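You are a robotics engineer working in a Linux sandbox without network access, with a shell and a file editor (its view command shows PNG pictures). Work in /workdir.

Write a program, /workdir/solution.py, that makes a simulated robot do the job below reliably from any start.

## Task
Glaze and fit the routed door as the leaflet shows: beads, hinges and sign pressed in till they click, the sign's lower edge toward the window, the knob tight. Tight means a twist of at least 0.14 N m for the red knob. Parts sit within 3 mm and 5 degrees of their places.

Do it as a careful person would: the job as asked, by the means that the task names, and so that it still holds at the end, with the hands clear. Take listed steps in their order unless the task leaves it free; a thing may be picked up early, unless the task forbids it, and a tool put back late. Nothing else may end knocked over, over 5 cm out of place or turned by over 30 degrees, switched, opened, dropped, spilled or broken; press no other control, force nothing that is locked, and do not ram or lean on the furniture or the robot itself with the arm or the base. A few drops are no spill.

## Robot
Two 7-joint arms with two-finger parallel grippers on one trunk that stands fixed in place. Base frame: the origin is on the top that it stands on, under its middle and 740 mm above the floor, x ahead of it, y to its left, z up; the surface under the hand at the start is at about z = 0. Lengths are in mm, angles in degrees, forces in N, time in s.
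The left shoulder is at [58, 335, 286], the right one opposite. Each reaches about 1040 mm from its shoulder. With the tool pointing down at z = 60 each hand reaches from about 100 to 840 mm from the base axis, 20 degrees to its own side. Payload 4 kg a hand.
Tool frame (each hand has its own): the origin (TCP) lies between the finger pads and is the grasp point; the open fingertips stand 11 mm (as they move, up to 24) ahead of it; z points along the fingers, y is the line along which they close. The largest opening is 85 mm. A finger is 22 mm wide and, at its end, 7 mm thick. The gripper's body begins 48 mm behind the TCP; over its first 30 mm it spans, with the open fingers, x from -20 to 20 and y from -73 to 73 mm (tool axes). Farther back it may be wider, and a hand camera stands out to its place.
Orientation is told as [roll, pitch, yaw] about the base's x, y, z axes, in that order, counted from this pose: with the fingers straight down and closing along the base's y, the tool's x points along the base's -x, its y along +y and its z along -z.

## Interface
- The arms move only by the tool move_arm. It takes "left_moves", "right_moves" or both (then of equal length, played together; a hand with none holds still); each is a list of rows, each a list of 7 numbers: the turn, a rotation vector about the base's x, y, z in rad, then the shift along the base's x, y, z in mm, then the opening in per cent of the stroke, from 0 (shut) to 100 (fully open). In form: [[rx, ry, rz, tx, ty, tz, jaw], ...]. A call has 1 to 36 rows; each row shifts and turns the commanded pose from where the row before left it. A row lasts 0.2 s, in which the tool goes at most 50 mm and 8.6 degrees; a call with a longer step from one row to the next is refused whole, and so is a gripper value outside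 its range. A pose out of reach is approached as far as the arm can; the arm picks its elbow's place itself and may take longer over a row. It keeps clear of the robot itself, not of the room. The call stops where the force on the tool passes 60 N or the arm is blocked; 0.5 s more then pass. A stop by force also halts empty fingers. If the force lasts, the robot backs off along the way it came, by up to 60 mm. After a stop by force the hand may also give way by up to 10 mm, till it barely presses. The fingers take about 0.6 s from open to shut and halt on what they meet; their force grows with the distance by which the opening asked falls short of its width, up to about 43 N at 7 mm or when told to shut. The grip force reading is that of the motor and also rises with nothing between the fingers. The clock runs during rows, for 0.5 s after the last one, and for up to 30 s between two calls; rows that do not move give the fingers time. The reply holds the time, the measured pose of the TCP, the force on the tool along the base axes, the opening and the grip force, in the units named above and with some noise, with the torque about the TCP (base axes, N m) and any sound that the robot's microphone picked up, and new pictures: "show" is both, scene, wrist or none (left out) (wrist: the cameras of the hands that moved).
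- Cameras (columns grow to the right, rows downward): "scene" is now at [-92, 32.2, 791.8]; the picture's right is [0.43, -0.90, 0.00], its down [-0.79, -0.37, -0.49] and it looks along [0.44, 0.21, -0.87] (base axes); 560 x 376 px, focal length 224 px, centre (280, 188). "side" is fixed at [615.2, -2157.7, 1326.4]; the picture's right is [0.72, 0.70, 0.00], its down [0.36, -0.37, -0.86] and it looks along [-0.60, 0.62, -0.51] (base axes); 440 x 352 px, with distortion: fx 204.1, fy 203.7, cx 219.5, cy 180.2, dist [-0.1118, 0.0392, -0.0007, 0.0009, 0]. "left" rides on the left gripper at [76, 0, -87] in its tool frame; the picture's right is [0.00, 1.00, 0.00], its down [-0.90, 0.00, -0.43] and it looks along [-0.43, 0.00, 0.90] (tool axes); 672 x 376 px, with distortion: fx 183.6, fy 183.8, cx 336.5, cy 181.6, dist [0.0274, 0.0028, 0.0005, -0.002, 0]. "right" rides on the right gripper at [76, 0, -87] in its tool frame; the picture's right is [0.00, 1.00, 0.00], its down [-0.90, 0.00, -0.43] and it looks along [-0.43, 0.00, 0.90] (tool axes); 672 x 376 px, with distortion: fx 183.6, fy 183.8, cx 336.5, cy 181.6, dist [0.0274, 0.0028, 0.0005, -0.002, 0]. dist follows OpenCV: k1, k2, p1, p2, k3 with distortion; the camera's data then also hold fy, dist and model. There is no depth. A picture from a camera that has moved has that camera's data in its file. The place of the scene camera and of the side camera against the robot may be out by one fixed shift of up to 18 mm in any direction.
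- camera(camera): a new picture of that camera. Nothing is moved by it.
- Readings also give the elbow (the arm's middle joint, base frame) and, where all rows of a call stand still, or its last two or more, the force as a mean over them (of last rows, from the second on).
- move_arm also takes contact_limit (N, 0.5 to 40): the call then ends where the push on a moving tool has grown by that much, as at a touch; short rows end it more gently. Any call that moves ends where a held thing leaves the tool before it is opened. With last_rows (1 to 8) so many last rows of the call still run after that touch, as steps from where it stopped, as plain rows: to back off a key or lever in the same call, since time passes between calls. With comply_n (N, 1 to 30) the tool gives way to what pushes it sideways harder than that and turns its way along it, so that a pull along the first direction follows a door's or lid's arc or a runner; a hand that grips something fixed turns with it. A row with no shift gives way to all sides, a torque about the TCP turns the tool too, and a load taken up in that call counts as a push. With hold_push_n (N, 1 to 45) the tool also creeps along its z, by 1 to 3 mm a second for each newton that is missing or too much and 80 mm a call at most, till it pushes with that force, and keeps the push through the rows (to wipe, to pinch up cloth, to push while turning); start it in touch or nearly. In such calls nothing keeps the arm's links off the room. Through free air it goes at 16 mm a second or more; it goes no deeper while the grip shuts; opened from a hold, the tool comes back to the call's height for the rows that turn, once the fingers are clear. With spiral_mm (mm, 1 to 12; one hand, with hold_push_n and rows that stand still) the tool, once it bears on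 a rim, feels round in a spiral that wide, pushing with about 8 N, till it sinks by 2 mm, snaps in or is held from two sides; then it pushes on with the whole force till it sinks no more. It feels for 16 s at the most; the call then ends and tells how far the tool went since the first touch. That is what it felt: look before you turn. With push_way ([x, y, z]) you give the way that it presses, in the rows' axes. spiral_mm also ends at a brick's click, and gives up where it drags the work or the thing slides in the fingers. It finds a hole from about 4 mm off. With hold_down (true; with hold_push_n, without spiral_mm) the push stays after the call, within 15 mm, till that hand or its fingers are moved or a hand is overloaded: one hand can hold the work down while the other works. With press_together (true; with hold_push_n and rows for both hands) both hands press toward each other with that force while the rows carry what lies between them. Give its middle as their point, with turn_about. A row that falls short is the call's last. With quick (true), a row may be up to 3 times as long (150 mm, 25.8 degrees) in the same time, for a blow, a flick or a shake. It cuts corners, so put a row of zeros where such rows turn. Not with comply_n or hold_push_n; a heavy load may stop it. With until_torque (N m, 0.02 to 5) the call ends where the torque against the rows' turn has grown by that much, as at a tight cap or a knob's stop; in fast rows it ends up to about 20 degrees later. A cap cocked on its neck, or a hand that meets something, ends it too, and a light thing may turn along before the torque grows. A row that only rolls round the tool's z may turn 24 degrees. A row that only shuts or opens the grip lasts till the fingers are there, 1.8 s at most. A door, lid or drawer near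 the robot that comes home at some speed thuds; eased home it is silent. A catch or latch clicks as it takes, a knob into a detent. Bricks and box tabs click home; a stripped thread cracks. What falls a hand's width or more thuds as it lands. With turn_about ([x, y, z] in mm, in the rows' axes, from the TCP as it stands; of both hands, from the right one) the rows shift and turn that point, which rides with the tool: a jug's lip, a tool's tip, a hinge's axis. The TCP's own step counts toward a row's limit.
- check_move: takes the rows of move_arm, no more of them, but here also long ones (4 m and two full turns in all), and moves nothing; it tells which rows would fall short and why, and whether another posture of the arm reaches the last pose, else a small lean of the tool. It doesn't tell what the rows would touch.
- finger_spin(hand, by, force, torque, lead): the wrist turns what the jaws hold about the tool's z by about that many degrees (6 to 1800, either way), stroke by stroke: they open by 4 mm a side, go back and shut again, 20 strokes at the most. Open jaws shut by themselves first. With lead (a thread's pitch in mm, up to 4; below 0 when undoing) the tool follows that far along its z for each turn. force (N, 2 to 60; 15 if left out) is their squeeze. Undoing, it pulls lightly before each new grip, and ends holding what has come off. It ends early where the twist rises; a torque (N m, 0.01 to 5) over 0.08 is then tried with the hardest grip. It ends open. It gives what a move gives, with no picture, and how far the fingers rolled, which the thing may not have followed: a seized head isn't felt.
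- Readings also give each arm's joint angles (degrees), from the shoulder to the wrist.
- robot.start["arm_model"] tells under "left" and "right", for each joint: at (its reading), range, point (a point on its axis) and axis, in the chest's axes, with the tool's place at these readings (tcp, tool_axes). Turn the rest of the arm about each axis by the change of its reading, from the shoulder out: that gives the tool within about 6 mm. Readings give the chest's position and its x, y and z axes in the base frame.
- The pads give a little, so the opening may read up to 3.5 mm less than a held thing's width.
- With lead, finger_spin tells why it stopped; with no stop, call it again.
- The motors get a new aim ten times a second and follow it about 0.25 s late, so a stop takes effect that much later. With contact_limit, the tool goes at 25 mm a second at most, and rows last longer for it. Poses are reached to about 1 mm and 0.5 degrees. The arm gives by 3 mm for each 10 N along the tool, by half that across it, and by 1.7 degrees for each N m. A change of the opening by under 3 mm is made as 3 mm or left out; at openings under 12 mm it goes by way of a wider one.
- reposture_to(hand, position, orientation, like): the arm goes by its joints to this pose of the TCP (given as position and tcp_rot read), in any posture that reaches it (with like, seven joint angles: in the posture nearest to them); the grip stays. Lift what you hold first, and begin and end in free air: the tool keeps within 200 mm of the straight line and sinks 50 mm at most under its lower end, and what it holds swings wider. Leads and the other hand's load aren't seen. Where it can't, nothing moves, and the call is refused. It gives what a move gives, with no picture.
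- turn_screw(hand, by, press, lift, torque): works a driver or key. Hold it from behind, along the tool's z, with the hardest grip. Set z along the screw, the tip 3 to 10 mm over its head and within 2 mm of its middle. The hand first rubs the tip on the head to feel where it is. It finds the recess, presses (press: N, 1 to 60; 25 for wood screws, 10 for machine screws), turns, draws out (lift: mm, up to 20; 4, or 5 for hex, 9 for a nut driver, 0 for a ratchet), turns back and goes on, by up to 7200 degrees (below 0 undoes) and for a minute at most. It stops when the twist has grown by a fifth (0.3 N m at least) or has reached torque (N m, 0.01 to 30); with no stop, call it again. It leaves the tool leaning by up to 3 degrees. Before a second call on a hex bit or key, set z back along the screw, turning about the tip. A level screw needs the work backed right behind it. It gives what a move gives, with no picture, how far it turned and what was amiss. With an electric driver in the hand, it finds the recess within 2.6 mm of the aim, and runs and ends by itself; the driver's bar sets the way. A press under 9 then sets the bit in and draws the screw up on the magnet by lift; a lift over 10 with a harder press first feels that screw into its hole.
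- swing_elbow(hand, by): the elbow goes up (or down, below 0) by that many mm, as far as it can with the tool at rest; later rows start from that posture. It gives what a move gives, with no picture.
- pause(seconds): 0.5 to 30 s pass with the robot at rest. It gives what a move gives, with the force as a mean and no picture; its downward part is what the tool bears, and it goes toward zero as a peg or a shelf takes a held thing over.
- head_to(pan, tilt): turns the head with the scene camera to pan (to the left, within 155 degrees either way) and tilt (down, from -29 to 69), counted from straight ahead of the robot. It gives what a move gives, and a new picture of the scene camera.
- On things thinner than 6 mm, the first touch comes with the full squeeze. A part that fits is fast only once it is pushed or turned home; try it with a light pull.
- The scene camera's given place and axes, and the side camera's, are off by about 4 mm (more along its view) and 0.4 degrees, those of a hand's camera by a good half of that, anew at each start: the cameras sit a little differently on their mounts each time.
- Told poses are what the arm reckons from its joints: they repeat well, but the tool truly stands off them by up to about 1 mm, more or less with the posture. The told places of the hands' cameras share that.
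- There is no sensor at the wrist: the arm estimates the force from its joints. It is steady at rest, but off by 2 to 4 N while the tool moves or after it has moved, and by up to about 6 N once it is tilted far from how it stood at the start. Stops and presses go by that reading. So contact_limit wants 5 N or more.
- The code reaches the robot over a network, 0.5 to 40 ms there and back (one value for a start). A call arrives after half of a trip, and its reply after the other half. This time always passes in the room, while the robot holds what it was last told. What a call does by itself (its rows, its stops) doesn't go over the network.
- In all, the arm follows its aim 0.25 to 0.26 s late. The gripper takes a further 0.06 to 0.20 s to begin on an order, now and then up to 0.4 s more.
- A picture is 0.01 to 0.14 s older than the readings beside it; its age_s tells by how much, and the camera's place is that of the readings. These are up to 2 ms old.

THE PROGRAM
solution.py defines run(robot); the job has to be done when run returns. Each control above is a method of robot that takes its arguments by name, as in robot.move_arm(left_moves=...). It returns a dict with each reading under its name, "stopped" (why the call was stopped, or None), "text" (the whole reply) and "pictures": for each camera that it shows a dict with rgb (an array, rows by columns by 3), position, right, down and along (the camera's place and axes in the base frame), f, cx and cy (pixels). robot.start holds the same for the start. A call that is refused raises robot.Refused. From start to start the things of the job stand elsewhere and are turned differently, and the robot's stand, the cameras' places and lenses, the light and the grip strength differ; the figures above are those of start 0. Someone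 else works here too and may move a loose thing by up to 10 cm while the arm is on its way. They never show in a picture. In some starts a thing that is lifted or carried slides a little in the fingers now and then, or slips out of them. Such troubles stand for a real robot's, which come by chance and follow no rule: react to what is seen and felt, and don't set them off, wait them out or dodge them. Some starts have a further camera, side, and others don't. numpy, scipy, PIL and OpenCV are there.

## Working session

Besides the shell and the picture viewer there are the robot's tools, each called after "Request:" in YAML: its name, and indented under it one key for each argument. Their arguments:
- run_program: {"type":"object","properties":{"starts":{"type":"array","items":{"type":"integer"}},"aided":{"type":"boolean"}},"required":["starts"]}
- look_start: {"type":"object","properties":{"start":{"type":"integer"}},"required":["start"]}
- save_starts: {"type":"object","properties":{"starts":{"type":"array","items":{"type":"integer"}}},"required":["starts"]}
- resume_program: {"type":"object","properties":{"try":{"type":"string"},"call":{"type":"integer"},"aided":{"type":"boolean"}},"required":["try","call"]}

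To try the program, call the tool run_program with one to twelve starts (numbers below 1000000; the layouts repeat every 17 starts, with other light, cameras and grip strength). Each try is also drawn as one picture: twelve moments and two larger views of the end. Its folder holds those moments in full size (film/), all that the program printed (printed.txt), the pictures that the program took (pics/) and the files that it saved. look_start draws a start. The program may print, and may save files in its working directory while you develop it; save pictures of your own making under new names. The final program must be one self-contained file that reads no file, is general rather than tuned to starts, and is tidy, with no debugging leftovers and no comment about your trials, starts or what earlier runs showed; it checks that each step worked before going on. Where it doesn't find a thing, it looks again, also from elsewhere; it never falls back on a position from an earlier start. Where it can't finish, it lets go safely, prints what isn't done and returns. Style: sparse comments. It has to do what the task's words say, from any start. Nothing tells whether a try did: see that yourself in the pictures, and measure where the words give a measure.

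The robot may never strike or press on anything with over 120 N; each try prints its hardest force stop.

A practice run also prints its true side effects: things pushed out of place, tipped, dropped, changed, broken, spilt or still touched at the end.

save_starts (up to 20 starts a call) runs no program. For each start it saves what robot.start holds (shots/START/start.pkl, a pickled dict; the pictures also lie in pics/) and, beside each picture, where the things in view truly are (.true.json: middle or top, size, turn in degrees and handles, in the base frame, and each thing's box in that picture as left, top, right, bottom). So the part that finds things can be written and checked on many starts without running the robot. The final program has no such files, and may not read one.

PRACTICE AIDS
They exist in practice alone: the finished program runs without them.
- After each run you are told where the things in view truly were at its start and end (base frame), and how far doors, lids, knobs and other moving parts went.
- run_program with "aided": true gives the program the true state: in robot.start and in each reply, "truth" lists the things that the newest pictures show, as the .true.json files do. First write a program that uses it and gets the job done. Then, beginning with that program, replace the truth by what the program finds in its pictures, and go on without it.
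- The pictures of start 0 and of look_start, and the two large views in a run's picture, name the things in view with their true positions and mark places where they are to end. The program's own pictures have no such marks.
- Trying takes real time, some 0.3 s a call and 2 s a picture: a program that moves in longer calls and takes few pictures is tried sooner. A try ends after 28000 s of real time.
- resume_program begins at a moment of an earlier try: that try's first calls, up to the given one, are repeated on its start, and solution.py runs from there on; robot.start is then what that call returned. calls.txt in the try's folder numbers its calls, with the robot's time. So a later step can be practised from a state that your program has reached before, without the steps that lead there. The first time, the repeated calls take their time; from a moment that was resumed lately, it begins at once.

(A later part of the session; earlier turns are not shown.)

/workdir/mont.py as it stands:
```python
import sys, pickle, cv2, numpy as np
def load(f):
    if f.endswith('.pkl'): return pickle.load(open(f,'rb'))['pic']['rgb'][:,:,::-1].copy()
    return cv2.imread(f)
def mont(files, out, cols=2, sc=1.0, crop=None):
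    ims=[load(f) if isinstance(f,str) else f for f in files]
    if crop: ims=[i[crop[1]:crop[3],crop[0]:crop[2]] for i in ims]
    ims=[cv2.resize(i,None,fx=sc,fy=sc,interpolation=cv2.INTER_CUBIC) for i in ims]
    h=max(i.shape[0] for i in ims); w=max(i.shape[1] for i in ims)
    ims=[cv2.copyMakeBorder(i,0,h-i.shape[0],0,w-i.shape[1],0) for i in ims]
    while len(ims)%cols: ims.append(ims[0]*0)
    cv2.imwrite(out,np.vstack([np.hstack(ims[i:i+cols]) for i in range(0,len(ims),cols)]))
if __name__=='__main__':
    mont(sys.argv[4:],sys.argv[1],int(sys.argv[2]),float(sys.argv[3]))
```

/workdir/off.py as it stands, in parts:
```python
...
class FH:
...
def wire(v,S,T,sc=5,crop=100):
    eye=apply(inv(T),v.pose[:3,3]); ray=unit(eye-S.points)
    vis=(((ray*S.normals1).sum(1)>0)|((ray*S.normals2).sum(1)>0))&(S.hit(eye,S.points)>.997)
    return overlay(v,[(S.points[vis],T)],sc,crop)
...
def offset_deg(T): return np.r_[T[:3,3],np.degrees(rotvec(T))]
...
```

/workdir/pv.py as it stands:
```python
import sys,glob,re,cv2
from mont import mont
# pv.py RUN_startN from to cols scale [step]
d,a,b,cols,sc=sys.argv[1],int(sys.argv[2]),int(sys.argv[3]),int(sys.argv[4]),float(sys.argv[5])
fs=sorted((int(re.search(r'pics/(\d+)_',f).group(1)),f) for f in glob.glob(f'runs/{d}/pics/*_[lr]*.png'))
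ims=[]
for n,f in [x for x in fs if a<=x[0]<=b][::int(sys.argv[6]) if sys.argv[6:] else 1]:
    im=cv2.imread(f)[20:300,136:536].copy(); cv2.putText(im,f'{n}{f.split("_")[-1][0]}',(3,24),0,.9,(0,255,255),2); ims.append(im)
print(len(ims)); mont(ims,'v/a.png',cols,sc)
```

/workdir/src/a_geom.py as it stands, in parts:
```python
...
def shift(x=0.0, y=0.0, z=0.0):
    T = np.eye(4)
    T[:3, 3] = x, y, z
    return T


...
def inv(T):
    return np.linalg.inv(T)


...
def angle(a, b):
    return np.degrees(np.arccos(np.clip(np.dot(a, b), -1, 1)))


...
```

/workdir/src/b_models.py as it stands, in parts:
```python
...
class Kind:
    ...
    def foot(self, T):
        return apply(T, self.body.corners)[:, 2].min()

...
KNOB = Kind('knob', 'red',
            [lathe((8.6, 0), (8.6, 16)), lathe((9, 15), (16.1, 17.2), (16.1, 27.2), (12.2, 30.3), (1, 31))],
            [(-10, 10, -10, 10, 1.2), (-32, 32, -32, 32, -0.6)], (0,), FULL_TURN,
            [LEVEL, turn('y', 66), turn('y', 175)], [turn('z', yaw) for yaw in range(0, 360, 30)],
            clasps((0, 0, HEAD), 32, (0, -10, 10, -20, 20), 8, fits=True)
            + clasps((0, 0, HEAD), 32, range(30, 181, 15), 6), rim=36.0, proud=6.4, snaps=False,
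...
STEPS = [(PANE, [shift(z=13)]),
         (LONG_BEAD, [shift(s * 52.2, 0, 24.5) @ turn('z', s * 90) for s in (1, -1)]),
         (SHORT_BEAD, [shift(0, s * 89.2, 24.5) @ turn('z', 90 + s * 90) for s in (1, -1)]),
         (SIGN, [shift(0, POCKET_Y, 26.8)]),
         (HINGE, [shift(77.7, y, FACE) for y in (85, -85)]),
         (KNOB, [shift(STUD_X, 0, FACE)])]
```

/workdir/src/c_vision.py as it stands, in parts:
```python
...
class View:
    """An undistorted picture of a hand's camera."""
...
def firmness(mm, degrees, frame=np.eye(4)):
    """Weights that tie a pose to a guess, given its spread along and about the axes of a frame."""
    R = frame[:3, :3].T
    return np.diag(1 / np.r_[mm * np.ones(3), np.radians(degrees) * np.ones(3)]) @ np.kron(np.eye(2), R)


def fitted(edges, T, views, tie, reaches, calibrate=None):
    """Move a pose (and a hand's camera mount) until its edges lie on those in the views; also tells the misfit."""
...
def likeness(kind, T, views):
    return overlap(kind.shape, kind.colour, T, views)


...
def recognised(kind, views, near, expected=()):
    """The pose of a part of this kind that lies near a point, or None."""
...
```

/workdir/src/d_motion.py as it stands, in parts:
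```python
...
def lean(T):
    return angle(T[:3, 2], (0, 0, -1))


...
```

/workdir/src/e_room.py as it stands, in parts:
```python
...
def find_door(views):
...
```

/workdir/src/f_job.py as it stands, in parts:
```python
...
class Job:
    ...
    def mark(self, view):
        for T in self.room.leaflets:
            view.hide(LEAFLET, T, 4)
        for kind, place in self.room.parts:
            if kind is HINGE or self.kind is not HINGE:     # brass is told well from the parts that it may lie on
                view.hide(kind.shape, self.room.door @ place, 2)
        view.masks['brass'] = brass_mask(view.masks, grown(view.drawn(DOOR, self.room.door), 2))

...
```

```bash
cd /workdir && cat src/d_motion.py
```

```text
# ---------------------------------------------------------------- moving

class Trouble(Exception):
    """A step did not go as planned."""


class NoWay(Trouble):
    """A move was found impossible before it began."""


class Slipped(Trouble):
    """A held part is gone."""

    def __init__(self, hand):
        super().__init__(f'the {hand.load.kind.name} slipped out of the {hand.side} hand')
        self.place = hand.pose @ hand.load.pose


def tool_pose(position, yaw, approach=(0, 0, -1)):
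    return shift(*position) @ leaning(-np.asarray(approach, float)) @ turn('z', yaw) @ DOWN


def yaw_of(T):
    return heading((inv(leaning(-T[:3, 2])) @ T @ DOWN)[:2, 0])


def raised(T, height):
    return shift(z=height) @ T


def backed(T, distance):
    return T @ shift(z=-distance)


def lean(T):
    return angle(T[:3, 2], (0, 0, -1))


def spread(arm, slack=60.0, length=280.0):
    """The way from shoulder to wrist, lengthened level till the arm isn't cramped."""
    radius = np.sqrt(max(length ** 2 - arm[2] ** 2, (FOREARM + slack) ** 2 - (UPPER_ARM - arm[2]) ** 2, 130 ** 2))
    return np.r_[arm[:2] * max(1, radius / max(np.hypot(*arm[:2]), 1)), arm[2]]


Load = collections.namedtuple('Load', 'kind grip pose sure', defaults=(True,))


class Hand:
    def __init__(self, robot, side):
        self.robot, self.side, self.other = robot, side, None
        start = robot.start
        point = np.array(start['arm_model'][side]['point'][:2], float)
        self.shoulder = np.r_[point[0, :2], point[1, 2]] + start['chest position']
        self.mount, self.gains = np.eye(4), None
        self.jaw, self.load, self.stopped = 100.0, None, ''
        self.clicked = self.parked = False
        self.snags = []
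        self.read(start)
        self.aim = self.pose

    def read(self, reply):
        def reading(name):
            return np.array(reply[f'{self.side}_{name}'], float)
        self.pose = shift(*reading('position'))
        self.pose[:3, :3] = Rotation.from_euler('xyz', reading('tcp_rot'), degrees=True).as_matrix() @ DOWN[:3, :3]
        self.opening, self.joints, self.elbow = float(reading('grip_width')), reading('joint angles'), reading('elbow')

    def note(self, reply, rows=None):
        self.read(reply)
        self.other.read(reply)
        self.stopped = reply.get('stopped') or ''
        self.clicked |= any(sound in str(reply.get('heard')) for sound in ('snap', 'click'))
        self.track(rows)
        for hand in (self, self.other):
            if hand.load and (hand.opening < hand.load.grip.width - 6 or hand is self and 'left the' in self.stopped):
                slip, hand.load = Slipped(hand), None
                raise slip
        return reply

    def track(self, rows):
        """Keep up with the commanded pose, round which the measured one scatters."""
        if rows is None:
            self.aim = self.pose
        elif (steps := np.array(rows)[:, :6]).any():
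            for step in steps:
                self.aim = placed(spin(step[:3]) @ self.aim, self.aim[:3, 3] + step[3:])
            if self.stopped:
                way = unit(steps[-1, 3:])
                self.aim = shift(*way * (way @ (self.pose - self.aim)[:3, 3])) @ self.aim
            off, twist = apart(self.aim, self.pose)
            self.aim = nudged(self.aim, (0.3 if off < 2 and twist < 1 else 1) * offset_of(inv(self.aim) @ self.pose))

    def call(self, rows, **options):
        reply = self.robot.move_arm(**{f'{self.side}_moves': rows}, **options)
        return self.note(reply, None if 'hold_push_n' in options else rows)

    def rows(self, poses, mm=45.0, degrees=8.0):
        rows = []
        for A, B in zip([self.aim] + poses, poses):
            step = np.r_[rotvec(B @ inv(A)), B[:3, 3] - A[:3, 3]]
            n = int(max(np.linalg.norm(step[3:]) / mm, np.degrees(np.linalg.norm(step[:3])) / degrees)) + 1
            rows += [[*map(float, step / n), self.jaw]] * n
        return rows

    def still(self, count):
        return [[0.0] * 6 + [self.jaw]] * count

    def swivel(self):
        """How far the elbow has swung aside from its highest place."""
        along, out = unit(self.arm(self.pose)), self.elbow - self.shoulder
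        aside = unit(np.cross(along, (0, 0, 1)))
        return abs(heading((out @ np.cross(aside, along), out @ aside)))

    def go_on(self, goal):
        if self.stopped:
            self.snags.append(goal)
            raise Trouble(f'the {self.side} hand was stopped: {self.stopped}')

    def follow(self, poses):
        for _ in range(2):
            rows = self.rows(poses) + self.still(1)
            for i in range(0, len(rows), 36):
                self.call(rows[i:i + 36])
                self.go_on(poses[-1])
            off, twist = apart(self.pose, poses[-1])
            if off < 4 and twist < 2:
                return
            if off > 15 or twist > 6:
                break
            poses = poses[-1:]
        self.snags.append(poses[-1])
        raise Trouble(f'the {self.side} hand fell short by {off:.0f} mm and {twist:.0f} degrees')

    def hop(self, T):
        """Go by the joints, into the arm's usual posture."""
        orientation = Rotation.from_matrix((T @ DOWN)[:3, :3]).as_euler('xyz', degrees=True)
        try:
            self.note(self.robot.reposture_to(hand=self.side, position=T[:3, 3].tolist(),
                                              orientation=orientation.tolist(), like=self.posture(T).tolist()))
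        except self.robot.Refused:
            trace('   hop refused', self.side, T[:3, 3], self.joints.round(), self.posture(T).round())
            raise NoWay(f'the {self.side} arm found no way') from None
        self.go_on(T)
        self.aim = T

    def needs_hops(self, poses):
        """By rows alone, a leaning wrist would flip over and an arm in an odd posture would stay in it."""
        odd = self.joints[1] < -10 or np.abs(self.joints - self.posture(self.pose)).max() > 120
        return odd or max(map(lean, poses + [self.pose])) > 20

    def journey(self, poses):
        """Go a long way through free air, and keep the elbow up."""
        if self.needs_hops(poses):
            self.follow(poses[:1])
            for T in poses[-2:0:-4][::-1]:
                self.hop(T)
            return self.follow(poses[-1:])
        for stretch in np.array_split(poses, len(poses) // 9 + 1):
            self.follow(list(stretch))
            if self.swivel() > 15:
                trace('   swivel', self.side, self.swivel(), self.joints.round())
                self.note(self.robot.swing_elbow(hand=self.side, by=300), self.still(1))

    def feel(self, *poses, step=3.0, force=6):
        """Go gently through the poses; tells whether something was touched."""
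        rows = self.rows(list(poses), step, 1.0)
        for i in range(0, len(rows), 36):
            self.call(rows[i:i + 36], contact_limit=force)
            if self.stopped:
                return True
        return False

    def press(self, *forces):
        """Push down, ever harder; tells whether something clicked."""
        for force in forces:
            if not self.clicked:
                self.call(self.rows([raised(self.aim, -force)], 1.5), contact_limit=force)
        return self.clicked

    def grope(self):
        """Feel round for the hole under the load."""
        self.call(self.still(3), hold_push_n=10, spiral_mm=3, push_way=[0, 0, -1])

    def screw(self, start, stride):
        """Go in to this pose and turn the knob there, stroke by stroke, till it twice withstands the twist."""
        if self.feel(start) and apart(self.pose, start)[0] > 3:
            raise Trouble('a finger met something beside the knob')
        stops = 0
        for _ in range(3600 // stride):
            self.note(self.robot.finger_spin(hand=self.side, by=stride, force=15, torque=0.22, lead=PITCH))
            trace('spin', stride, self.stopped, offset_deg(inv(start) @ self.pose), self.joints.round(), lean(start))
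            stops = stops + 1 if 'torque asked' in self.stopped else 0
            if stops == 2:
                return
            if self.stopped and not stops:
                raise (NoWay if 'no room' in self.stopped else Trouble)(f'the knob was not turned: {self.stopped}')
            self.call(self.rows(self.sweep(self.pose, start)) + self.still(1))
            self.go_on(start)
            if apart(self.pose, start)[1] > 5:
                raise NoWay(f'the {self.side} wrist has no room')
        raise Trouble('the knob did not come tight')

    def prepare(self, opening):
        """Set the opening for the moves to come."""
        self.jaw = float(np.clip(100 * opening / STROKE, 0, 100))

    def open_to(self, opening):
        self.prepare(opening)
        self.call(self.still(3))

    def release(self, margin=8):
        width, self.load = self.load.grip.width, None
        self.open_to(width + margin)

    def back_off(self, distance=45):
        self.follow([backed(self.aim, distance)])

    def solids(self, T):
        held = [(self.load.kind.body, T @ self.load.pose)] if self.load else []
        return [(gripper(self.load.grip.width if self.load else round(self.jaw * STROKE / 100)), T)] + held

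    def above(self, T, level):
        """The pose, raised till nothing of the hand or its load is under the level."""
        return raised(T, max(0, level - min(apply(S, shape.corners)[:, 2].min() for shape, S in self.solids(T))))

    def picture(self):
        reply = self.call(self.still(1), show='wrist')
        return View(self, reply['pictures'][self.side], self.pose, self.opening)

    def arm(self, T):
        """From the shoulder to the wrist."""
        return T[:3, 3] - WRIST * T[:3, 2] - self.shoulder

    def slack(self, T):
        """How far the wrist is from where the upper arm would have to lean backward."""
        return np.linalg.norm(self.arm(T) - (0, 0, UPPER_ARM)) - FOREARM

    def behind(self, T):
        return abs(heading(self.arm(T))) > 135

    def posture(self, T):
        """The joint angles that reach a pose with the elbow at its highest."""
        arm, side = self.arm(T), np.sign(self.shoulder[1])
        bend = np.arccos(np.clip((arm @ arm - UPPER_ARM ** 2 - FOREARM ** 2) / (2 * UPPER_ARM * FOREARM), -1, 1))
        pitch = angle(unit(arm), (0, 0, 1)) - heading((UPPER_ARM + FOREARM * np.cos(bend), FOREARM * np.sin(bend)))
        wrist = (turn('z', heading(arm)) @ turn('y', pitch + np.degrees(bend))).T @ T
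        return np.array([-side * heading(arm), pitch, 0, np.degrees(bend), side * heading(wrist[:2, 2]),
                         angle(wrist[:3, 2], (0, 0, 1)), side * heading((wrist[2, 0], -wrist[2, 1]))])

    def links(self, T):
        """Points along the arm, from the shoulder to the tool."""
        arm = self.arm(T)
        elbow = UPPER_ARM * (turn('z', heading(arm)) @ turn('y', self.posture(T)[1]))[:3, 2]
        joints = self.shoulder + np.array([(0, 0, 0), elbow, arm, T[:3, 3] - self.shoulder])
        return np.linspace(joints[:-1], joints[1:], 12).reshape(-1, 3)

    def winding(self, T):
        """The wrist's turn against the arm's plane; its stops lie near 0 and 360."""
        return (heading(self.arm(T)) - yaw_of(T)) % 360

    def strain(self, T):
        """Zero for an easy pose, inf for one out of reach."""
        arm = self.arm(T)
        length, slack, twist = np.linalg.norm(arm), self.slack(T), abs(self.winding(T) - 180)
        if not 252 < length < 724 or twist > 168 or slack < 15 or np.hypot(*arm[:2]) < 130 or self.behind(T):
            return np.inf
        roll, bend, turned = np.abs(self.posture(T)[4:])
        if roll > 160 or bend > 112 or turned > 168:
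            return np.inf
        excess = np.array([(290 - length) / 25, (length - 670) / 35, (60 - slack) / 20, (max(twist, turned) - 125) / 25,
                           (18 - bend) / 8, (5 - bend * np.cos(np.radians(roll))) / 8])
        return (excess.clip(0) ** 2).sum() + sum(
            15 * np.exp(-(np.linalg.norm((snag - T)[:3, 3]) / 45) ** 2) * (snag[:3, 1] @ T[:3, 1]) ** 4
            for snag in self.snags)

    def swing(self, A, B):
        """Poses from A to B along which every joint turns evenly."""
        first, last, side = self.posture(A), self.posture(B), np.sign(self.shoulder[1])
        return [shift(*self.shoulder) @ turn('z', -side * q[0]) @ turn('y', q[1]) @ shift(z=UPPER_ARM)
                @ turn('y', q[3]) @ shift(z=FOREARM) @ turn('z', side * q[4]) @ turn('y', q[5])
                @ turn('z', side * q[6] + 180) @ shift(z=WRIST)
                for q in np.linspace(first, last, int(np.abs((last - first) / (5, 5, 5, 6, 10, 8, 12)).max()) + 2)[1:]]

    def sweep(self, A, B, bow=(0, 0, 0)):
        """Poses from A to B, bowed aside, that keep clear of the shoulder and of the wrist's stops."""
        winding = self.wound()
        n = int(max(np.linalg.norm(B[:3, 3] - A[:3, 3]) / 42, abs(self.winding(B) - winding) / 7,
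                    apart(A, B)[1] / 7)) + 1
        slack = min(60, self.slack(A), self.slack(B))
        length = min(280, np.linalg.norm(self.arm(A)), np.linalg.norm(self.arm(B)))
        poses = []
        for t in np.arange(1, n) / n:
            approach = unit(A[:3, 2] * (1 - t) + B[:3, 2] * t)
            arm = spread(self.arm(A) * (1 - t) + self.arm(B) * t + np.sin(np.pi * t) * np.asarray(bow), slack, length)
            yaw = heading(arm) - winding * (1 - t) - self.winding(B) * t
            poses.append(tool_pose(self.shoulder + arm + WRIST * approach, yaw, approach))
        return poses + [B]

    def wound(self):
        """The present winding, which may lie a little past 0 or 360."""
        roll, bend, turned = self.joints[4:]
        by_joint = 180 + np.sign(self.shoulder[1]) * (turned + roll * np.cos(np.radians(bend)))
        return by_joint + (self.winding(self.pose) - by_joint + 180) % 360 - 180

    def unwind(self):
        if excess := self.wound() - np.clip(self.wound(), 10, 350):
            self.follow([self.aim @ turn('z', -excess - 10 * np.sign(excess))])

    def can_follow(self, poses):
        poses = poses[:-1][::len(poses) // 34 + 1] + poses[-1:]
        try:
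            reply = self.robot.check_move(**{f'{self.side}_moves': self.rows(poses, 4000, 360)})
        except self.robot.Refused:
            return False
        self.checked = reply['text']
        return 'every row is in reach' in reply['text'] or 'at its end' in reply['text'] and self.needs_hops(poses)
```

```bash
cd /workdir && cat > t54.py <<'EOF'
from off import *
import json,re
r0=pickle.load(open('runs/043_start99/v001.pkl','rb')); p=r0['pic']
C=shift(*p['position']); C[:3,:3]=np.array([p['right'],p['down'],p['along']]).T; CT=inv(r0['tool'])@C
H={s:FH(s) for s in ('left','right')}
def load(n,opening=46,run='050_start137'):
    f=glob.glob(f'runs/{run}/pics/{n:03d}_*.png')[0]; p=json.load(open(f[:-3]+'json')); p['rgb']=cv2.imread(f)[...,::-1].copy()
    C=shift(*p['position']); C[:3,:3]=np.array([p['right'],p['down'],p['along']]).T
    v=View(H['left' if 'left' in f else 'right'],p,C@inv(CT),opening); v.no=n; return v
load(3,85);load(8,85)
door=find_door([load(3,85),load(8,85)]); print(offset_deg(door))
for side,ns in (('right',(19,23,31,38)),('left',(50,55,60,69))):
    vs=[load(n,85) for n in ns]
    d,m=fitted(door_edges,door,vs,firmness((5,5,.05),(.01,.01,3)),(8,4,2,1.5,1.5),calibrate=H[side]); print(side,offset_deg(d),m,offset_deg(H[side].mount))
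    if m<.5: door=d
if __name__=='__main__':
    ims=[]
    for tri,pt in (((513,516,519),(375,-137,12)),((576,579,582),(280,40,12)),((603,606,609),(250,190,36)),((629,632,635),(250,190,36)),((649,653,656),(250,190,36)),((671,674,677),(250,190,36)),((693,696,699),(250,190,36)),((713,716,719),(250,190,36)),((752,758,763),(113,274,14)),((771,776,781),(113,274,14))):
        vs=[load(n) for n in tri]; T=recognised(KNOB,vs,np.array(pt,float))
        if T is None: print(tri,None); continue
        print(tri,T[:3,3],'axis',T[:3,2],'tilt',round(angle(T[:3,2],np.array([0,0,1.]))),'foot',round(KNOB.foot(T),1),[round(likeness(KNOB,T,[v]),2) for v in vs])
        ims+=[wire(v,KNOB.shape,T,4,50) for v in vs]
    mont(ims,'v/a.png',6,1)
EOF
python3 t54.py
```

```text
[247.88 306.69   0.1   -0.01  -0.    -0.05]
right [250.33 310.31   0.1   -0.01  -0.     0.  ] 0.10130243780276535 [-1.23  0.51  2.87 -0.11  0.14  0.23]
left [250.36 310.06   0.12  -0.01  -0.01   0.06] 0.13311877882791529 [ 0.64  1.16  2.51  0.05  0.16 -0.07]
(513, 516, 519) [ 375.06 -136.96    0.  ] axis [0. 0. 1.] tilt 0 foot 0.0 [np.float64(0.96), np.float64(0.96), np.float64(0.98)]
(576, 579, 582) [205.21 -49.6   31.25] axis [-0.07  0.06 -1.  ] tilt 175 foot 0.0 [np.float64(0.94), np.float64(0.96), np.float64(0.95)]
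(603, 606, 609) [248.69 186.89  55.25] axis [ 0.09  0.   -1.  ] tilt 175 foot 24.0 [np.float64(0.97), np.float64(0.8), np.float64(0.84)]
(629, 632, 635) [252.48 185.6   55.25] axis [-0.07  0.05 -1.  ] tilt 175 foot 24.0 [np.float64(0.87), np.float64(0.9), np.float64(0.85)]
(649, 653, 656) [252.17 184.4   55.25] axis [ 0.03  0.08 -1.  ] tilt 175 foot 24.0 [np.float64(0.88), np.float64(0.87), np.float64(0.87)]
(671, 674, 677) [252.11 184.83  55.25] axis [-0.09  0.   -1.  ] tilt 175 foot 24.0 [np.float64(0.87), np.float64(0.88), np.float64(0.86)]
(693, 696, 699) [252.31 187.43  55.25] axis [-0.09  0.   -1.  ] tilt 175 foot 24.0 [np.float64(0.89), np.float64(0.88), np.float64(0.87)]
(713, 716, 719) [255.06 187.67  55.25] axis [-0.09  0.01 -1.  ] tilt 175 foot 24.0 [np.float64(0.86), np.float64(0.89), np.float64(0.88)]
(752, 758, 763) [ 83.64 255.43  31.25] axis [ 0.08  0.03 -1.  ] tilt 175 foot 0.0 [np.float64(0.94), np.float64(0.94), np.float64(0.95)]
(771, 776, 781) [ 85.36 254.93  31.25] axis [ 0.01  0.09 -1.  ] tilt 175 foot 0.0 [np.float64(0.93), np.float64(0.91), np.float64(0.94)]
```

View /workdir/v/a.png

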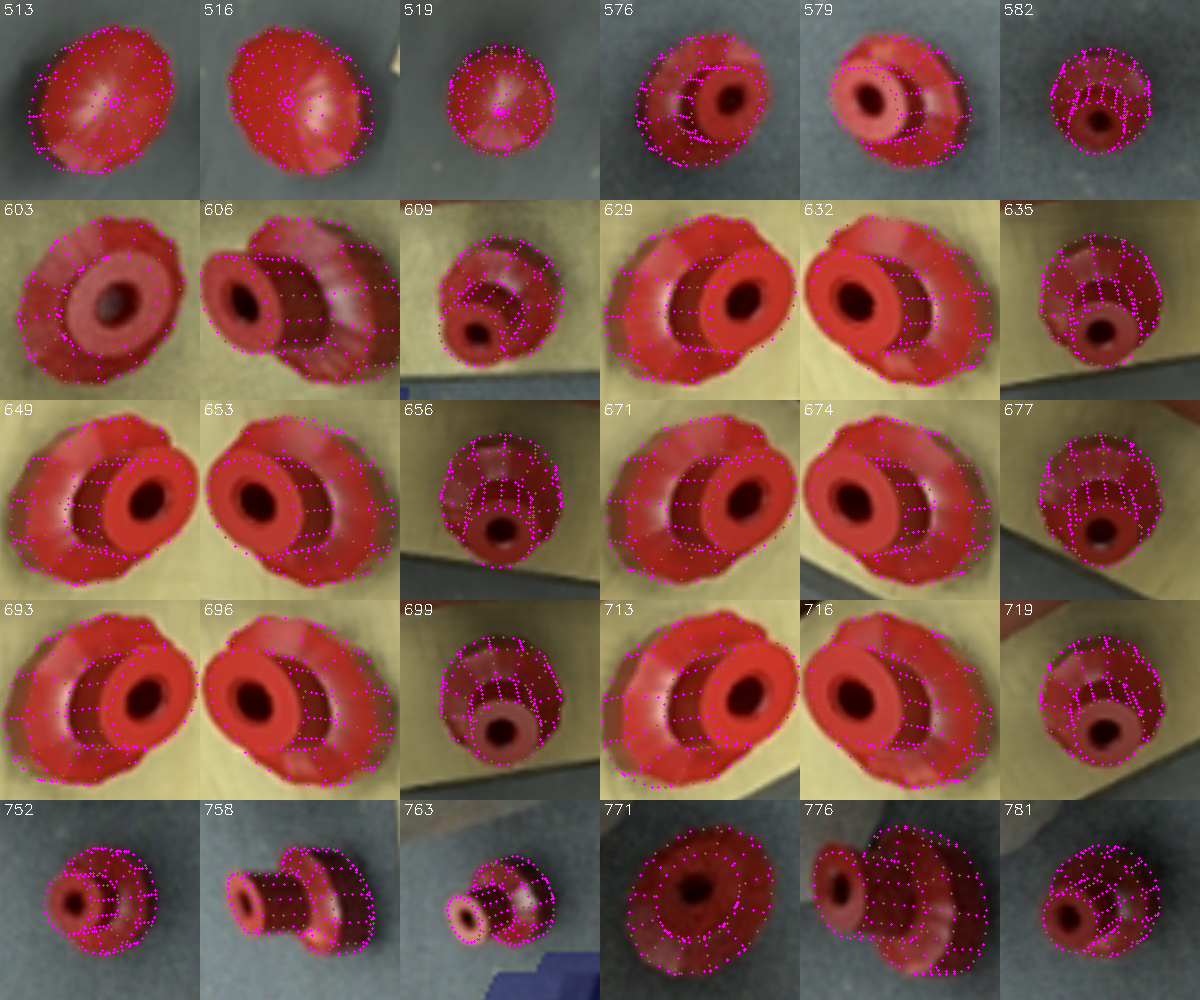

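```bash
cd /workdir && cat runs/050_start137/pics/576_left.json; echo; cat > t55.py <<'EOF'
from t54 import *
for n in (523,534,572,576,582,585,603,617,638,659,680,702,723,730,752,898,903,977):
    v=load(n); print(n,v.hand.side,v.tool[:3,3],'lean',round(lean(v.tool)),'z',v.tool[:3,2],'y',v.tool[:3,1])
EOF
python3 t55.py; sed -n 470,700p runs/050_start137/calls.txt | awk '{printf "%s:%s:%s ", $1,$2,substr($4,1,5)}'; cat strip.py
```

```text
{"position": [208.0, -132.7, 239.3], "right": [-0.0033, 1.0, -0.0001], "down": [0.9027, 0.0031, 0.4303], "along": [0.4303, 0.0013, -0.9027], "f": 183.6, "cx": 336.5, "cy": 181.6, "fy": 183.8, "dist": [0.0274, 0.0028, 0.0005, -0.002, 0], "model": "radial", "age_s": 0.039}
[247.88 306.69   0.1   -0.01  -0.    -0.05]
right [250.33 310.31   0.1   -0.01  -0.     0.  ] 0.10130243780276535 [-1.23  0.51  2.87 -0.11  0.14  0.23]
left [250.36 310.06   0.12  -0.01  -0.01   0.06] 0.13311877882791529 [ 0.64  1.16  2.51  0.05  0.16 -0.07]
523 right [ 384.8  -135.03   80.7 ] lean 10 z [-0.17 -0.03 -0.99] y [ 0.17 -0.99  0.  ]
534 right [112.82 149.87 128.92] lean 1 z [ 0. -0. -1.] y [ 0.99 -0.17  0.  ]
572 left [406.54 339.16 293.03] lean 0 z [-0. -0. -1.] y [-0.64  0.77 -0.  ]
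576 left [ 283.71 -132.53  151.3 ] lean 0 z [ 0. -0. -1.] y [-0.  1. -0.]
582 left [199.27 -43.23 151.37] lean 0 z [-0.  0. -1.] y [0. 1. 0.]
585 left [199.11 -50.49  71.16] lean 5 z [ 0.08  0.02 -1.  ] y [0.19 0.98 0.04]
603 left [181.27 120.54 150.96] lean 14 z [-0.24 -0.   -0.97] y [ 0.96 -0.17 -0.24]
617 right [245.78 186.2   93.92] lean 5 z [ 0.09  0.   -1.  ] y [1.   0.04 0.09]
638 right [254.99 183.56  94.22] lean 5 z [-0.07  0.04 -1.  ] y [ 1.   -0.03 -0.08]
659 right [248.53 182.96  94.54] lean 5 z [ 0.07  0.05 -1.  ] y [1.   0.07 0.07]
680 right [255.42 184.12  94.04] lean 5 z [-0.09  0.01 -1.  ] y [ 0.88  0.47 -0.07]
702 right [255.77 187.5   94.33] lean 5 z [-0.09  0.   -1.  ] y [ 1.   -0.   -0.09]
723 right [252.61 183.51  97.67] lean 4 z [ 0.02  0.08 -1.  ] y [ 0.99 -0.17  0.01]
730 right [171.28 309.07  80.91] lean 0 z [ 0.  0. -1.] y [ 0.5  -0.87 -0.  ]
752 left [161.12 213.32 151.4 ] lean 28 z [-0.47 -0.   -0.88] y [ 0.87  0.17 -0.46]
898 left [ 15.44 192.27 156.94] lean 28 z [-0.33  0.33 -0.88] y [ 0.78 -0.42 -0.46]
903 left [156.95 117.42  75.72] lean 28 z [-0.33  0.33 -0.88] y [ 0.78 -0.42 -0.45]
977 right [ 99.07 242.46  64.52] lean 25 z [-0.18  0.38 -0.91] y [-0.9  -0.43  0.  ]
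470:744.1:move_ 471:746.2:move_ 472:747.0:move_ 473:748.0:move_ 474:750.7:move_ 475:752.2:move_ 476:752.6:check 477:755.4:move_ 478:756.5:move_ 479:757.6:check 480:760.1:move_ 481:762.5:move_ 482:763.2:move_ 483:763.3:check 484:765.4:move_ 485:766.1:move_ 486:766.3:check 487:768.0:move_ 488:768.7:move_ 489:770.0:check 490:772.3:move_ 491:775.8:move_ 492:778.3:move_ 493:778.4:check 494:781.1:move_ 495:783.4:move_ 496:784.1:move_ 497:784.2:check 498:786.4:move_ 499:787.1:move_ 500:787.2:check 501:789.1:move_ 502:789.9:move_ 503:790.5:check 504:792.2:move_ 505:793.7:move_ 506:794.4:move_ 507:795.2:check 508:796.1:move_ 509:797.5:repos 510:799.2:repos 511:800.2:move_ 512:800.9:move_ 513:801.6:check 514:802.5:move_ 515:803.5:repos 516:805.0:repos 517:806.5:repos 518:807.4:move_ 519:808.1:move_ 520:809.4:check 521:811.8:move_ 522:814.0:move_ 523:814.7:move_ 524:814.8:check 525:816.9:move_ 526:817.6:move_ 527:817.7:check 528:819.5:move_ 529:820.2:move_ 530:829.6:check 531:831.1:move_ 532:831.9:move_ 533:832.9:move_ 534:835.6:move_ 535:837.1:move_ 536:838.7:check 537:841.2:move_ 538:843.5:move_ 539:846.9:move_ 540:850.4:move_ 541:851.5:swing 542:854.8:move_ 543:856.7:swing 544:858.7:move_ 545:860.0:move_ 546:861.0:move_ 547:861.9:check 548:863.7:move_ 549:864.4:move_ 550:864.5:check 551:866.6:move_ 552:867.4:move_ 553:867.4:check 554:869.2:move_ 555:869.9:move_ 556:874.2:check 557:877.1:move_ 558:879.4:move_ 559:879.5:check 560:882.4:move_ 561:885.7:move_ 562:888.1:move_ 563:888.8:move_ 564:889.8:move_ 565:892.5:move_ 566:894.1:move_ 567:895.2:check 568:897.4:move_ 569:899.8:move_ 570:901.1:move_ 571:902.2:move_ 572:903.2:check 573:904.9:move_ 574:905.7:move_ 575:905.8:check 576:907.9:move_ 577:908.6:move_ 578:908.7:check 579:910.4:move_ 580:911.2:move_ 581:920.0:check 582:921.5:move_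 583:922.2:move_ 584:923.2:move_ 585:926.0:move_ 586:927.7:move_ 587:928.9:check 588:930.5:move_ 589:932.8:move_ 590:934.1:move_ 591:935.3:move_ 592:936.2:check 593:938.2:move_ 594:938.9:move_ 595:939.0:check 596:941.1:move_ 597:941.9:move_ 598:942.0:check 599:943.7:move_ 600:944.4:move_ 601:952.3:check 602:953.9:move_ 603:954.6:move_ 604:955.6:move_ 605:958.3:move_ 606:959.8:move_ 607:961.0:check 608:962.9:move_ 609:964.0:swing 610:966.4:move_ 611:967.8:move_ 612:968.9:move_ 613:969.8:check 614:971.6:move_ 615:972.3:move_ 616:972.4:check 617:974.5:move_ 618:975.2:move_ 619:975.3:check 620:977.0:move_ 621:977.8:move_ 622:983.8:check 623:985.1:move_ 624:985.9:move_ 625:986.9:move_ 626:989.8:move_ 627:991.3:move_ 628:992.4:check 629:994.3:move_ 630:996.1:move_ 631:998.5:move_ 632:999.8:move_ 633:1000.9:move_ 634:1001.9:check 635:1003.8:move_ 636:1004.5:move_ 637:1004.6:check 638:1006.8:move_ 639:1007.5:move_ 640:1007.6:check 641:1009.3:move_ 642:1010.0:move_ 643:1016.3:check 644:1017.8:move_ 645:1018.5:move_ 646:1019.5:move_ 647:1022.2:move_ 648:1023.6:move_ 649:1024.8:check 650:1027.1:move_ 651:1029.6:move_ 652:1030.9:move_ 653:1032.0:move_ 654:1032.9:check 655:1034.7:move_ 656:1035.4:move_ 657:1035.5:check 658:1037.6:move_ 659:1038.3:move_ 660:1038.4:check 661:1040.2:move_ 662:1040.9:move_ 663:1042.7:check 664:1044.4:move_ 665:1045.1:move_ 666:1046.1:move_ 667:1048.9:move_ 668:1050.2:move_ 669:1050.5:check 670:1052.4:move_ 671:1054.2:move_ 672:1054.9:move_ 673:1057.2:move_ 674:1058.6:move_ 675:1061.5:move_ 676:1064.3:check 677:1066.0:move_ 678:1067.4:swing 679:1070.2:move_ 680:1072.5:finge 681:1073.6:move_ 682:1074.5:check 683:1077.0:move_ 684:1080.7:move_ 685:1083.6:move_ 686:1083.6:check 687:1084.6:move_ 688:1087.7:repos 689:1089.2:repos 690:1090.7:repos 691:1092.3:repos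 692:1093.8:repos 693:1094.9:move_ 694:1095.6:move_ 695:1095.7:check 696:1096.7:move_ 697:1098.4:repos 698:1099.5:move_ 699:1100.2:move_ 700:1100.3:check import glob, re
text = ''.join(open(f).read() for f in sorted(glob.glob('src/*.py')))
lines = [l for l in text.splitlines(True) if not re.match(r'\s*(trace\(|self\.checked)', l)]
open('solution.py', 'w').write(''.join(lines).rstrip('\n') + '\n')
```

```bash
cd /workdir && python3 pv.py 050_start137 800 1220 7 0.55; cat src/e_room.py
```

```text
42
# ---------------------------------------------------------------- the room

def find_door(views):
    pattern = [(-100, 100, -150, 150, 1.4), (-46, 46, -83, 83, -0.8), (-128, -108, -110, 110, -0.15),
               (108, 128, -110, 110, -0.15), (-60, 60, 158, 178, -0.15), (-60, 60, -178, -158, -0.15)]
    chart = Chart(np.eye(4), (-200, 950), (-950, 950), 5)
    for _, T in chart.matches(views, 'pale', [FACE], pattern, range(0, 180, 4), 0.4, 150):
        options = [fitted(door_edges, shift(z=-FACE) @ T @ turn('z', flip), views,
                          firmness((10, 10, 0.05), (0.01, 0.01, 5)), (6, 4, 3, 2)) for flip in (0, 180)]
        door, misfit = max(options, key=lambda option: hole_contrast(views, option[0]))
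        if misfit < 1.2 and hole_contrast(views, door) > 0.08:
            return door
    return None


def hole_contrast(views, door):
    """How much darker the face is where the hinges' holes should be."""
    spots = np.array(HOLES)[:, None] + np.vstack([lathe((2, 0), sides=4), lathe((11, 0), sides=4)])
    contrasts = [0.0]
    for view in views:
        uv = view.pixels(apply(door, spots))
        light = sample(view.rgb, uv).mean(-1)[view.sees(uv).all(1)]
        contrasts += list(1 - light[:, :4].min(1) / np.maximum(np.median(light[:, 4:], axis=1), 1))
    return np.median(contrasts)


def page_edges(view, T, reach):
    return outline_edges(view, PAGE, 'white', T, reach)


class Relief:
    """How high things may stand on the bench, judged by their outlines in the views."""

    LEVELS = (3, 9, 16, 24, 34, 46, 60, 76, 95)

    def __init__(self, chart, fresh, views, known):
        self.chart, self.tops = chart, np.zeros(chart.grid.shape[:2], np.float32)
        standing = np.ones(self.tops.shape, bool)
        for shape, T in known:
            footprint = ConvexHull(apply(inv(chart.frame) @ T, shape.corners)[:, :2]).equations
            standing &= (chart.grid[..., :2] @ footprint[:, :2].T + footprint[:, 2]).max(-1) > 4
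        for low, high in zip(self.LEVELS, self.LEVELS[1:]):
            standing &= chart.evidence(fresh if low < 30 else views, 'thing', low)[0] > 0.97
            self.tops[standing] = high
        self.tops = cv2.dilate(self.tops, np.ones((3, 3), np.uint8))
        cells = cv2.distanceTransform((self.tops < 60).astype(np.uint8), cv2.DIST_L2, 3)
        self.halo = 30 - chart.cell * cells.clip(0, 30 / chart.cell)

    def risk(self, points):
        """The cost of reaching into those things, or near the tall ones."""
        cells = (apply(inv(self.chart.frame), points) - self.chart.grid[0, 0])[:, 1::-1] / self.chart.cell
        depth = np.clip((sample(self.tops, cells, cv2.INTER_NEAREST) - points[:, 2]).max(), 0, 15)
        return 2 * depth + (sample(self.halo, cells) * (points[:, 2] < 105)).max() ** 2 / 80


class Room:
    """The door with its fitted parts, and what else the hands have to keep clear of."""

    def __init__(self, door, views, shoulders):
        self.door, self.parts = door, []
        self.chart = Chart(door, (-450, 560), (-1150, 900), 5)
        feet = [lathe((46, 0), (46, 340)) + (x, y, 0) for x, y, _ in shoulders]
        self.robot = Shape(MAST + feet, step=100)
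        self.leaflets = self.find_leaflets(views)
        self.walls = self.find_walls(views)
        self.relief = None

    def find_leaflets(self, views):
        pattern = [(3, 30, -210, 210, 1), (-30, -3, -210, 210, -1), (3, 25, 225, 265, -0.2), (3, 25, -265, -225, -0.2)]
        leaflets = []
        for view in views:      # in bright light the door looks white too
            view.masks['white'][grown(view.drawn(DOOR, self.door), 4)] = 0
        spots = self.chart.matches(views, 'white', [0], pattern, range(-39, 40, 3), 0.4, 350)
        for _, T in sorted(spots, key=lambda spot: spot[1][:3, 3] @ self.door[:3, 0]):
            face = apply(T, [(x, y, 2 * x) for x in range(10, 100, 10) for y in range(-190, 200, 20)])
            if sum(view.shows('white', uv := view.pixels(face))[view.sees(uv)].sum() for view in views) > 50:
                T = fitted(page_edges, T, views, firmness((15, 15, 0.05), (0.01, 0.01, 4)), (14, 8, 4))[0]
                leaflets.append(T)
                for view in views:
                    view.hide(LEAFLET, T, 6)
        return leaflets

    def find_walls(self, views):
        """Outward normals and distances of the walls that stand square to the door."""
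        wall, seen = self.chart.evidence(views, 'wall', 0)
        places = self.chart.grid[..., :2]
        seen &= places[..., 0] > -100
        walls = []
        for axis, sign in ((0, 1), (1, 1), (1, -1)):
            way = sign * np.take(places[..., axis], 0, 1 - axis)[::sign]
            count = seen.sum(1 - axis)[::sign]
            share = (wall * seen).sum(1 - axis)[::sign] / np.maximum(count, 1)
            solid = np.convolve((share > 0.6) & (count > 8), np.ones(14))[13:] == 14
            for distance in way[solid & (way > 200)][:1]:
                normal = sign * self.door[:3, axis]
                walls.append((normal, distance - 8 + normal @ self.door[:3, 3]))
                seen &= sign * places[..., axis] < distance
        return walls

    def holds(self, T):
        """Whether a thing lies on this job's stretch of the bench."""
        return all(low < at < high for (low, high), at in zip(WORK_AREA, (inv(self.door) @ T)[:2, 3]))

    def known(self):
        return [(DOOR, self.door)] + [(LEAFLET, T) for T in self.leaflets]

    def risk(self, solids, relief=None):
        """The cost of being near the furniture or in things on the bench; inf for a touch."""
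        cloud = np.vstack([apply(T, shape.cloud) for shape, T in solids])
        sills = np.where(cloud[:, 2] > 280, 65, 0)
        gap = min([self.robot.distance(cloud).min()]
                  + [LEAFLET.distance(apply(inv(T), cloud)).min() + 6 for T in self.leaflets]
                  + [(distance - cloud @ normal - sills).min() for normal, distance in self.walls])
        relief = relief or self.relief
        return np.inf if gap < 8 else max(0, 30 - gap) ** 2 / 60 + (relief.risk(cloud) if relief else 0)

    def squeeze(self, opening, T):
        """The cost of the gripper's being near the bench, the door or the fitted parts; inf for a touch."""
        hand = gripper(opening)
        gap = min([apply(T, hand.corners)[:, 2].min(), hand.gap(DOOR, inv(T) @ self.door)]
                  + [hand.gap(kind.body, inv(T) @ self.door @ place) + 0.5 for kind, place in self.parts
                     if np.linalg.norm(apply(self.door, place[:3, 3]) - T[:3, 3]) < 170])
        return np.inf if gap < 0.5 else 3 * max(0, 1.9 - gap)
```

View /workdir/v/a.png

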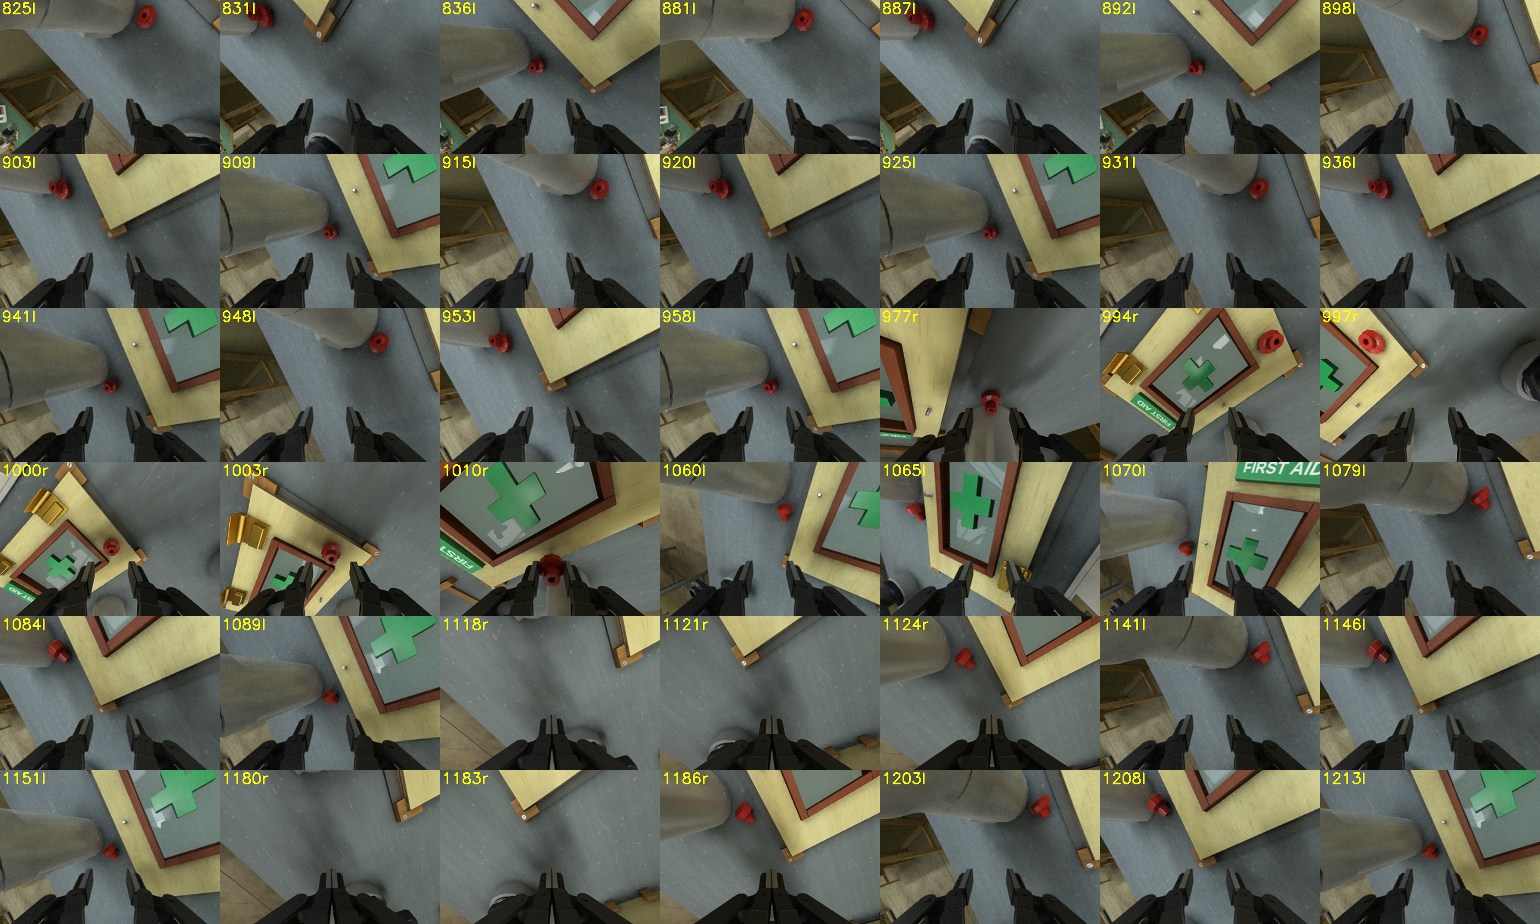

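```bash
cd /workdir && grep -n "def ranked" -A 22 src/a_geom.py; grep -n "def lathe" -A 8 src/a_geom.py; cat ed.py; ls runs/*/state8.pkl | awk -F'start' '{split($2,a,"/"); print a[1]%17, $0}' | sort -n | awk '{print $1,$2}' | tail -70 | awk '{printf "%s %s; ", $1, substr($2,6,14)}'; echo; ls runs/*/state8.pkl | awk -F'start' '{split($2,a,"/"); if (a[1]%17==1) print $0}'
cat > t56.py <<'EOF'
from t54 import *
todo=[(k,t) for k,ts in STEPS for t in ts]
job=types.SimpleNamespace(room=types.SimpleNamespace(leaflets=[],parts=todo[:8],door=door),kind=KNOB)
for tri,pt in (((513,516,519),(375,-137,12)),((576,579,582),(205,-50,12)),((603,606,609),(250,190,36)),((629,632,635),(250,190,36)),((649,653,656),(250,190,36)),((671,674,677),(250,190,36)),((693,696,699),(250,190,36)),((713,716,719),(250,190,36)),((752,758,763),(113,274,14)),((771,776,781),(113,274,14)),((994,997,1000),(220,190,12)),((1060,1065,1070),(113,274,14)),((1079,1084,1089),(113,274,14)),((1203,1208,1213),(113,274,14))):
    vs=[load(n) for n in tri]
    for v in vs: Job.mark(job,v)
    t0=time.time(); T=recognised(KNOB,vs,np.array(pt,float))
    if T is None: print(tri,None); continue
    print(tri,T[:3,3],'tilt',round(angle(T[:3,2],np.array([0,0,1.]))),'foot',round(KNOB.foot(T),1),[round(float(likeness(KNOB,T,[v])),2) for v in vs], 'bore' in globals() and [round(float(bore(T,[v])),2) for v in vs], round(time.time()-t0,1))
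EOF
python3 t56.py
```

```text
74:def ranked(options, extra):
75-    """Options, each led by its cost, cheapest first; the extra cost is worked out only where it may matter."""
76-    heap = [(option[0], i, False) for i, option in enumerate(options)]
77-    heapq.heapify(heap)
78-    while heap and heap[0][0] < np.inf:
79-        cost, i, whole = heapq.heappop(heap)
80-        if whole:
81-            yield cost, *options[i][1:]
82-        else:
83-            heapq.heappush(heap, (cost + extra(*options[i][1:]), i, True))
84-
85-
86-def least(options):
87-    return next(options, (np.inf,))[0]
88-
89-
90-def box(xs, ys, zs):
91-    return np.array(list(itertools.product(xs, ys, zs)), float)
92-
93-
94-def lathe(*rings, sides=12):
95-    a = np.arange(sides) * 2 * np.pi / sides
96-    return np.vstack([np.c_[r * np.cos(a), r * np.sin(a), np.full(sides, z)] for r, z in rings])
94:def lathe(*rings, sides=12):
95-    a = np.arange(sides) * 2 * np.pi / sides
96-    return np.vstack([np.c_[r * np.cos(a), r * np.sin(a), np.full(sides, z)] for r, z in rings])
97-
98-
99-class Shape:
100-    """A union of convex solids, with sample points along its edges."""
101-
102-    def __init__(self, solids, step=3.0):
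def sub(f, a, b):
    s=open(f).read(); assert s.count(a)==1, (f,a,s.count(a)); open(f,'w').write(s.replace(a,b))
def cut(f, a, b, new):
    s=open(f).read(); i=s.index(a); j=s.index(b,i); open(f,'w').write(s[:i]+new+s[j:])
A,B,C,D,E,F=[f'src/{n}.py' for n in 'a_geom b_models c_vision d_motion e_room f_job'.split()]
1 037_start86/st; 2 026_start2/sta; 2 028_start19/st; 2 031_start36/st; 2 037_start70/st; 3 023_start3/sta; 3 031_start20/st; 3 037_start71/st; 3 039_start88/st; 3 041_start2009/; 4 026_start4/sta; 4 028_start21/st; 4 034_start38/st; 4 039_start72/st; 4 039_start89/st; 5 028_start22/st; 5 031_start39/st; 5 034_start56/st; 5 037_start73/st; 5 041_start2011/; 6 028_start23/st; 6 031_start40/st; 6 034_start57/st; 6 037_start74/st; 6 039_start91/st; 6 041_start2012/; 7 026_start7/sta; 7 028_start24/st; 7 034_start41/st; 7 039_start75/st; 7 039_start92/st; 8 026_start8/sta; 8 031_start25/st; 8 037_start76/st; 8 041_start2014/; 9 026_start9/sta; 9 028_start26/st; 9 034_start43/st; 9 037_start77/st; 9 041_start2015/; 10 034_start61/st; 10 037_start78/st; 10 041_start2016/; 11 026_start11/st; 11 031_start28/st; 11 039_start79/st; 11 041_start2017/; 12 026_start12/st; 12 031_start29/st; 12 039_start80/st; 12 041_start2001/; 13 028_start13/st; 13 034_start30/st; 13 039_start81/st; 14 034_start31/st; 14 034_start48/st; 14 039_start82/st; 14 041_start2003/; 14 043_start99/st; 14 044_start99/st; 14 045_start99/st; 14 046_start99/st; 15 031_start49/st; 15 034_start66/st; 15 039_start83/st; 15 041_start2004/; 16 028_start16/st; 16 034_start33/st; 16 039_start84/st; 16 041_start2005/; 
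runs/023_start1/state8.pkl
runs/026_start1/state8.pkl
runs/028_start18/state8.pkl
runs/034_start52/state8.pkl
runs/037_start69/state8.pkl
runs/037_start86/state8.pkl
[247.88 306.69   0.1   -0.01  -0.    -0.05]
right [250.33 310.31   0.1   -0.01  -0.     0.  ] 0.10130243780276535 [-1.23  0.51  2.87 -0.11  0.14  0.23]
left [250.36 310.06   0.12  -0.01  -0.01   0.06] 0.13311877882791529 [ 0.64  1.16  2.51  0.05  0.16 -0.07]
(513, 516, 519) [ 375.06 -136.96    0.  ] tilt 0 foot 0.0 [0.96, 0.96, 0.98] False 0.6
(576, 579, 582) [205.21 -49.6   31.25] tilt 175 foot 0.0 [0.94, 0.96, 0.95] False 0.6
(603, 606, 609) [248.69 186.89  55.25] tilt 175 foot 24.0 [0.97, 0.8, 0.84] False 0.7
(629, 632, 635) [252.5  185.59  55.25] tilt 175 foot 24.0 [0.87, 0.9, 0.86] False 0.7
(649, 653, 656) [251.5  185.07  55.25] tilt 175 foot 24.0 [0.88, 0.88, 0.86] False 0.6
(671, 674, 677) [252.11 184.83  55.25] tilt 175 foot 24.0 [0.86, 0.88, 0.86] False 0.6
(693, 696, 699) [252.33 187.42  55.25] tilt 175 foot 24.0 [0.89, 0.88, 0.87] False 0.6
(713, 716, 719) [255.07 187.63  55.25] tilt 175 foot 24.0 [0.86, 0.89, 0.88] False 0.5
(752, 758, 763) [ 83.64 255.43  31.25] tilt 175 foot 0.0 [0.94, 0.94, 0.95] False 1.3
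(771, 776, 781) [ 85.36 254.93  31.25] tilt 175 foot 0.0 [0.93, 0.91, 0.94] False 0.9
(994, 997, 1000) [220.59 185.26  16.5 ] tilt 6 foot 15.5 [0.87, 0.92, 0.87] False 0.5
(1060, 1065, 1070) [115.29 259.86   7.86] tilt 66 foot -0.0 [0.93, 0.85, 0.93] False 1.3
(1079, 1084, 1089) [115.59 260.08   7.86] tilt 66 foot 0.0 [0.94, 0.92, 0.92] False 0.9
(1203, 1208, 1213) [116.08 260.27   7.86] tilt 66 foot 0.0 [0.95, 0.93, 0.94] False 1.0
```

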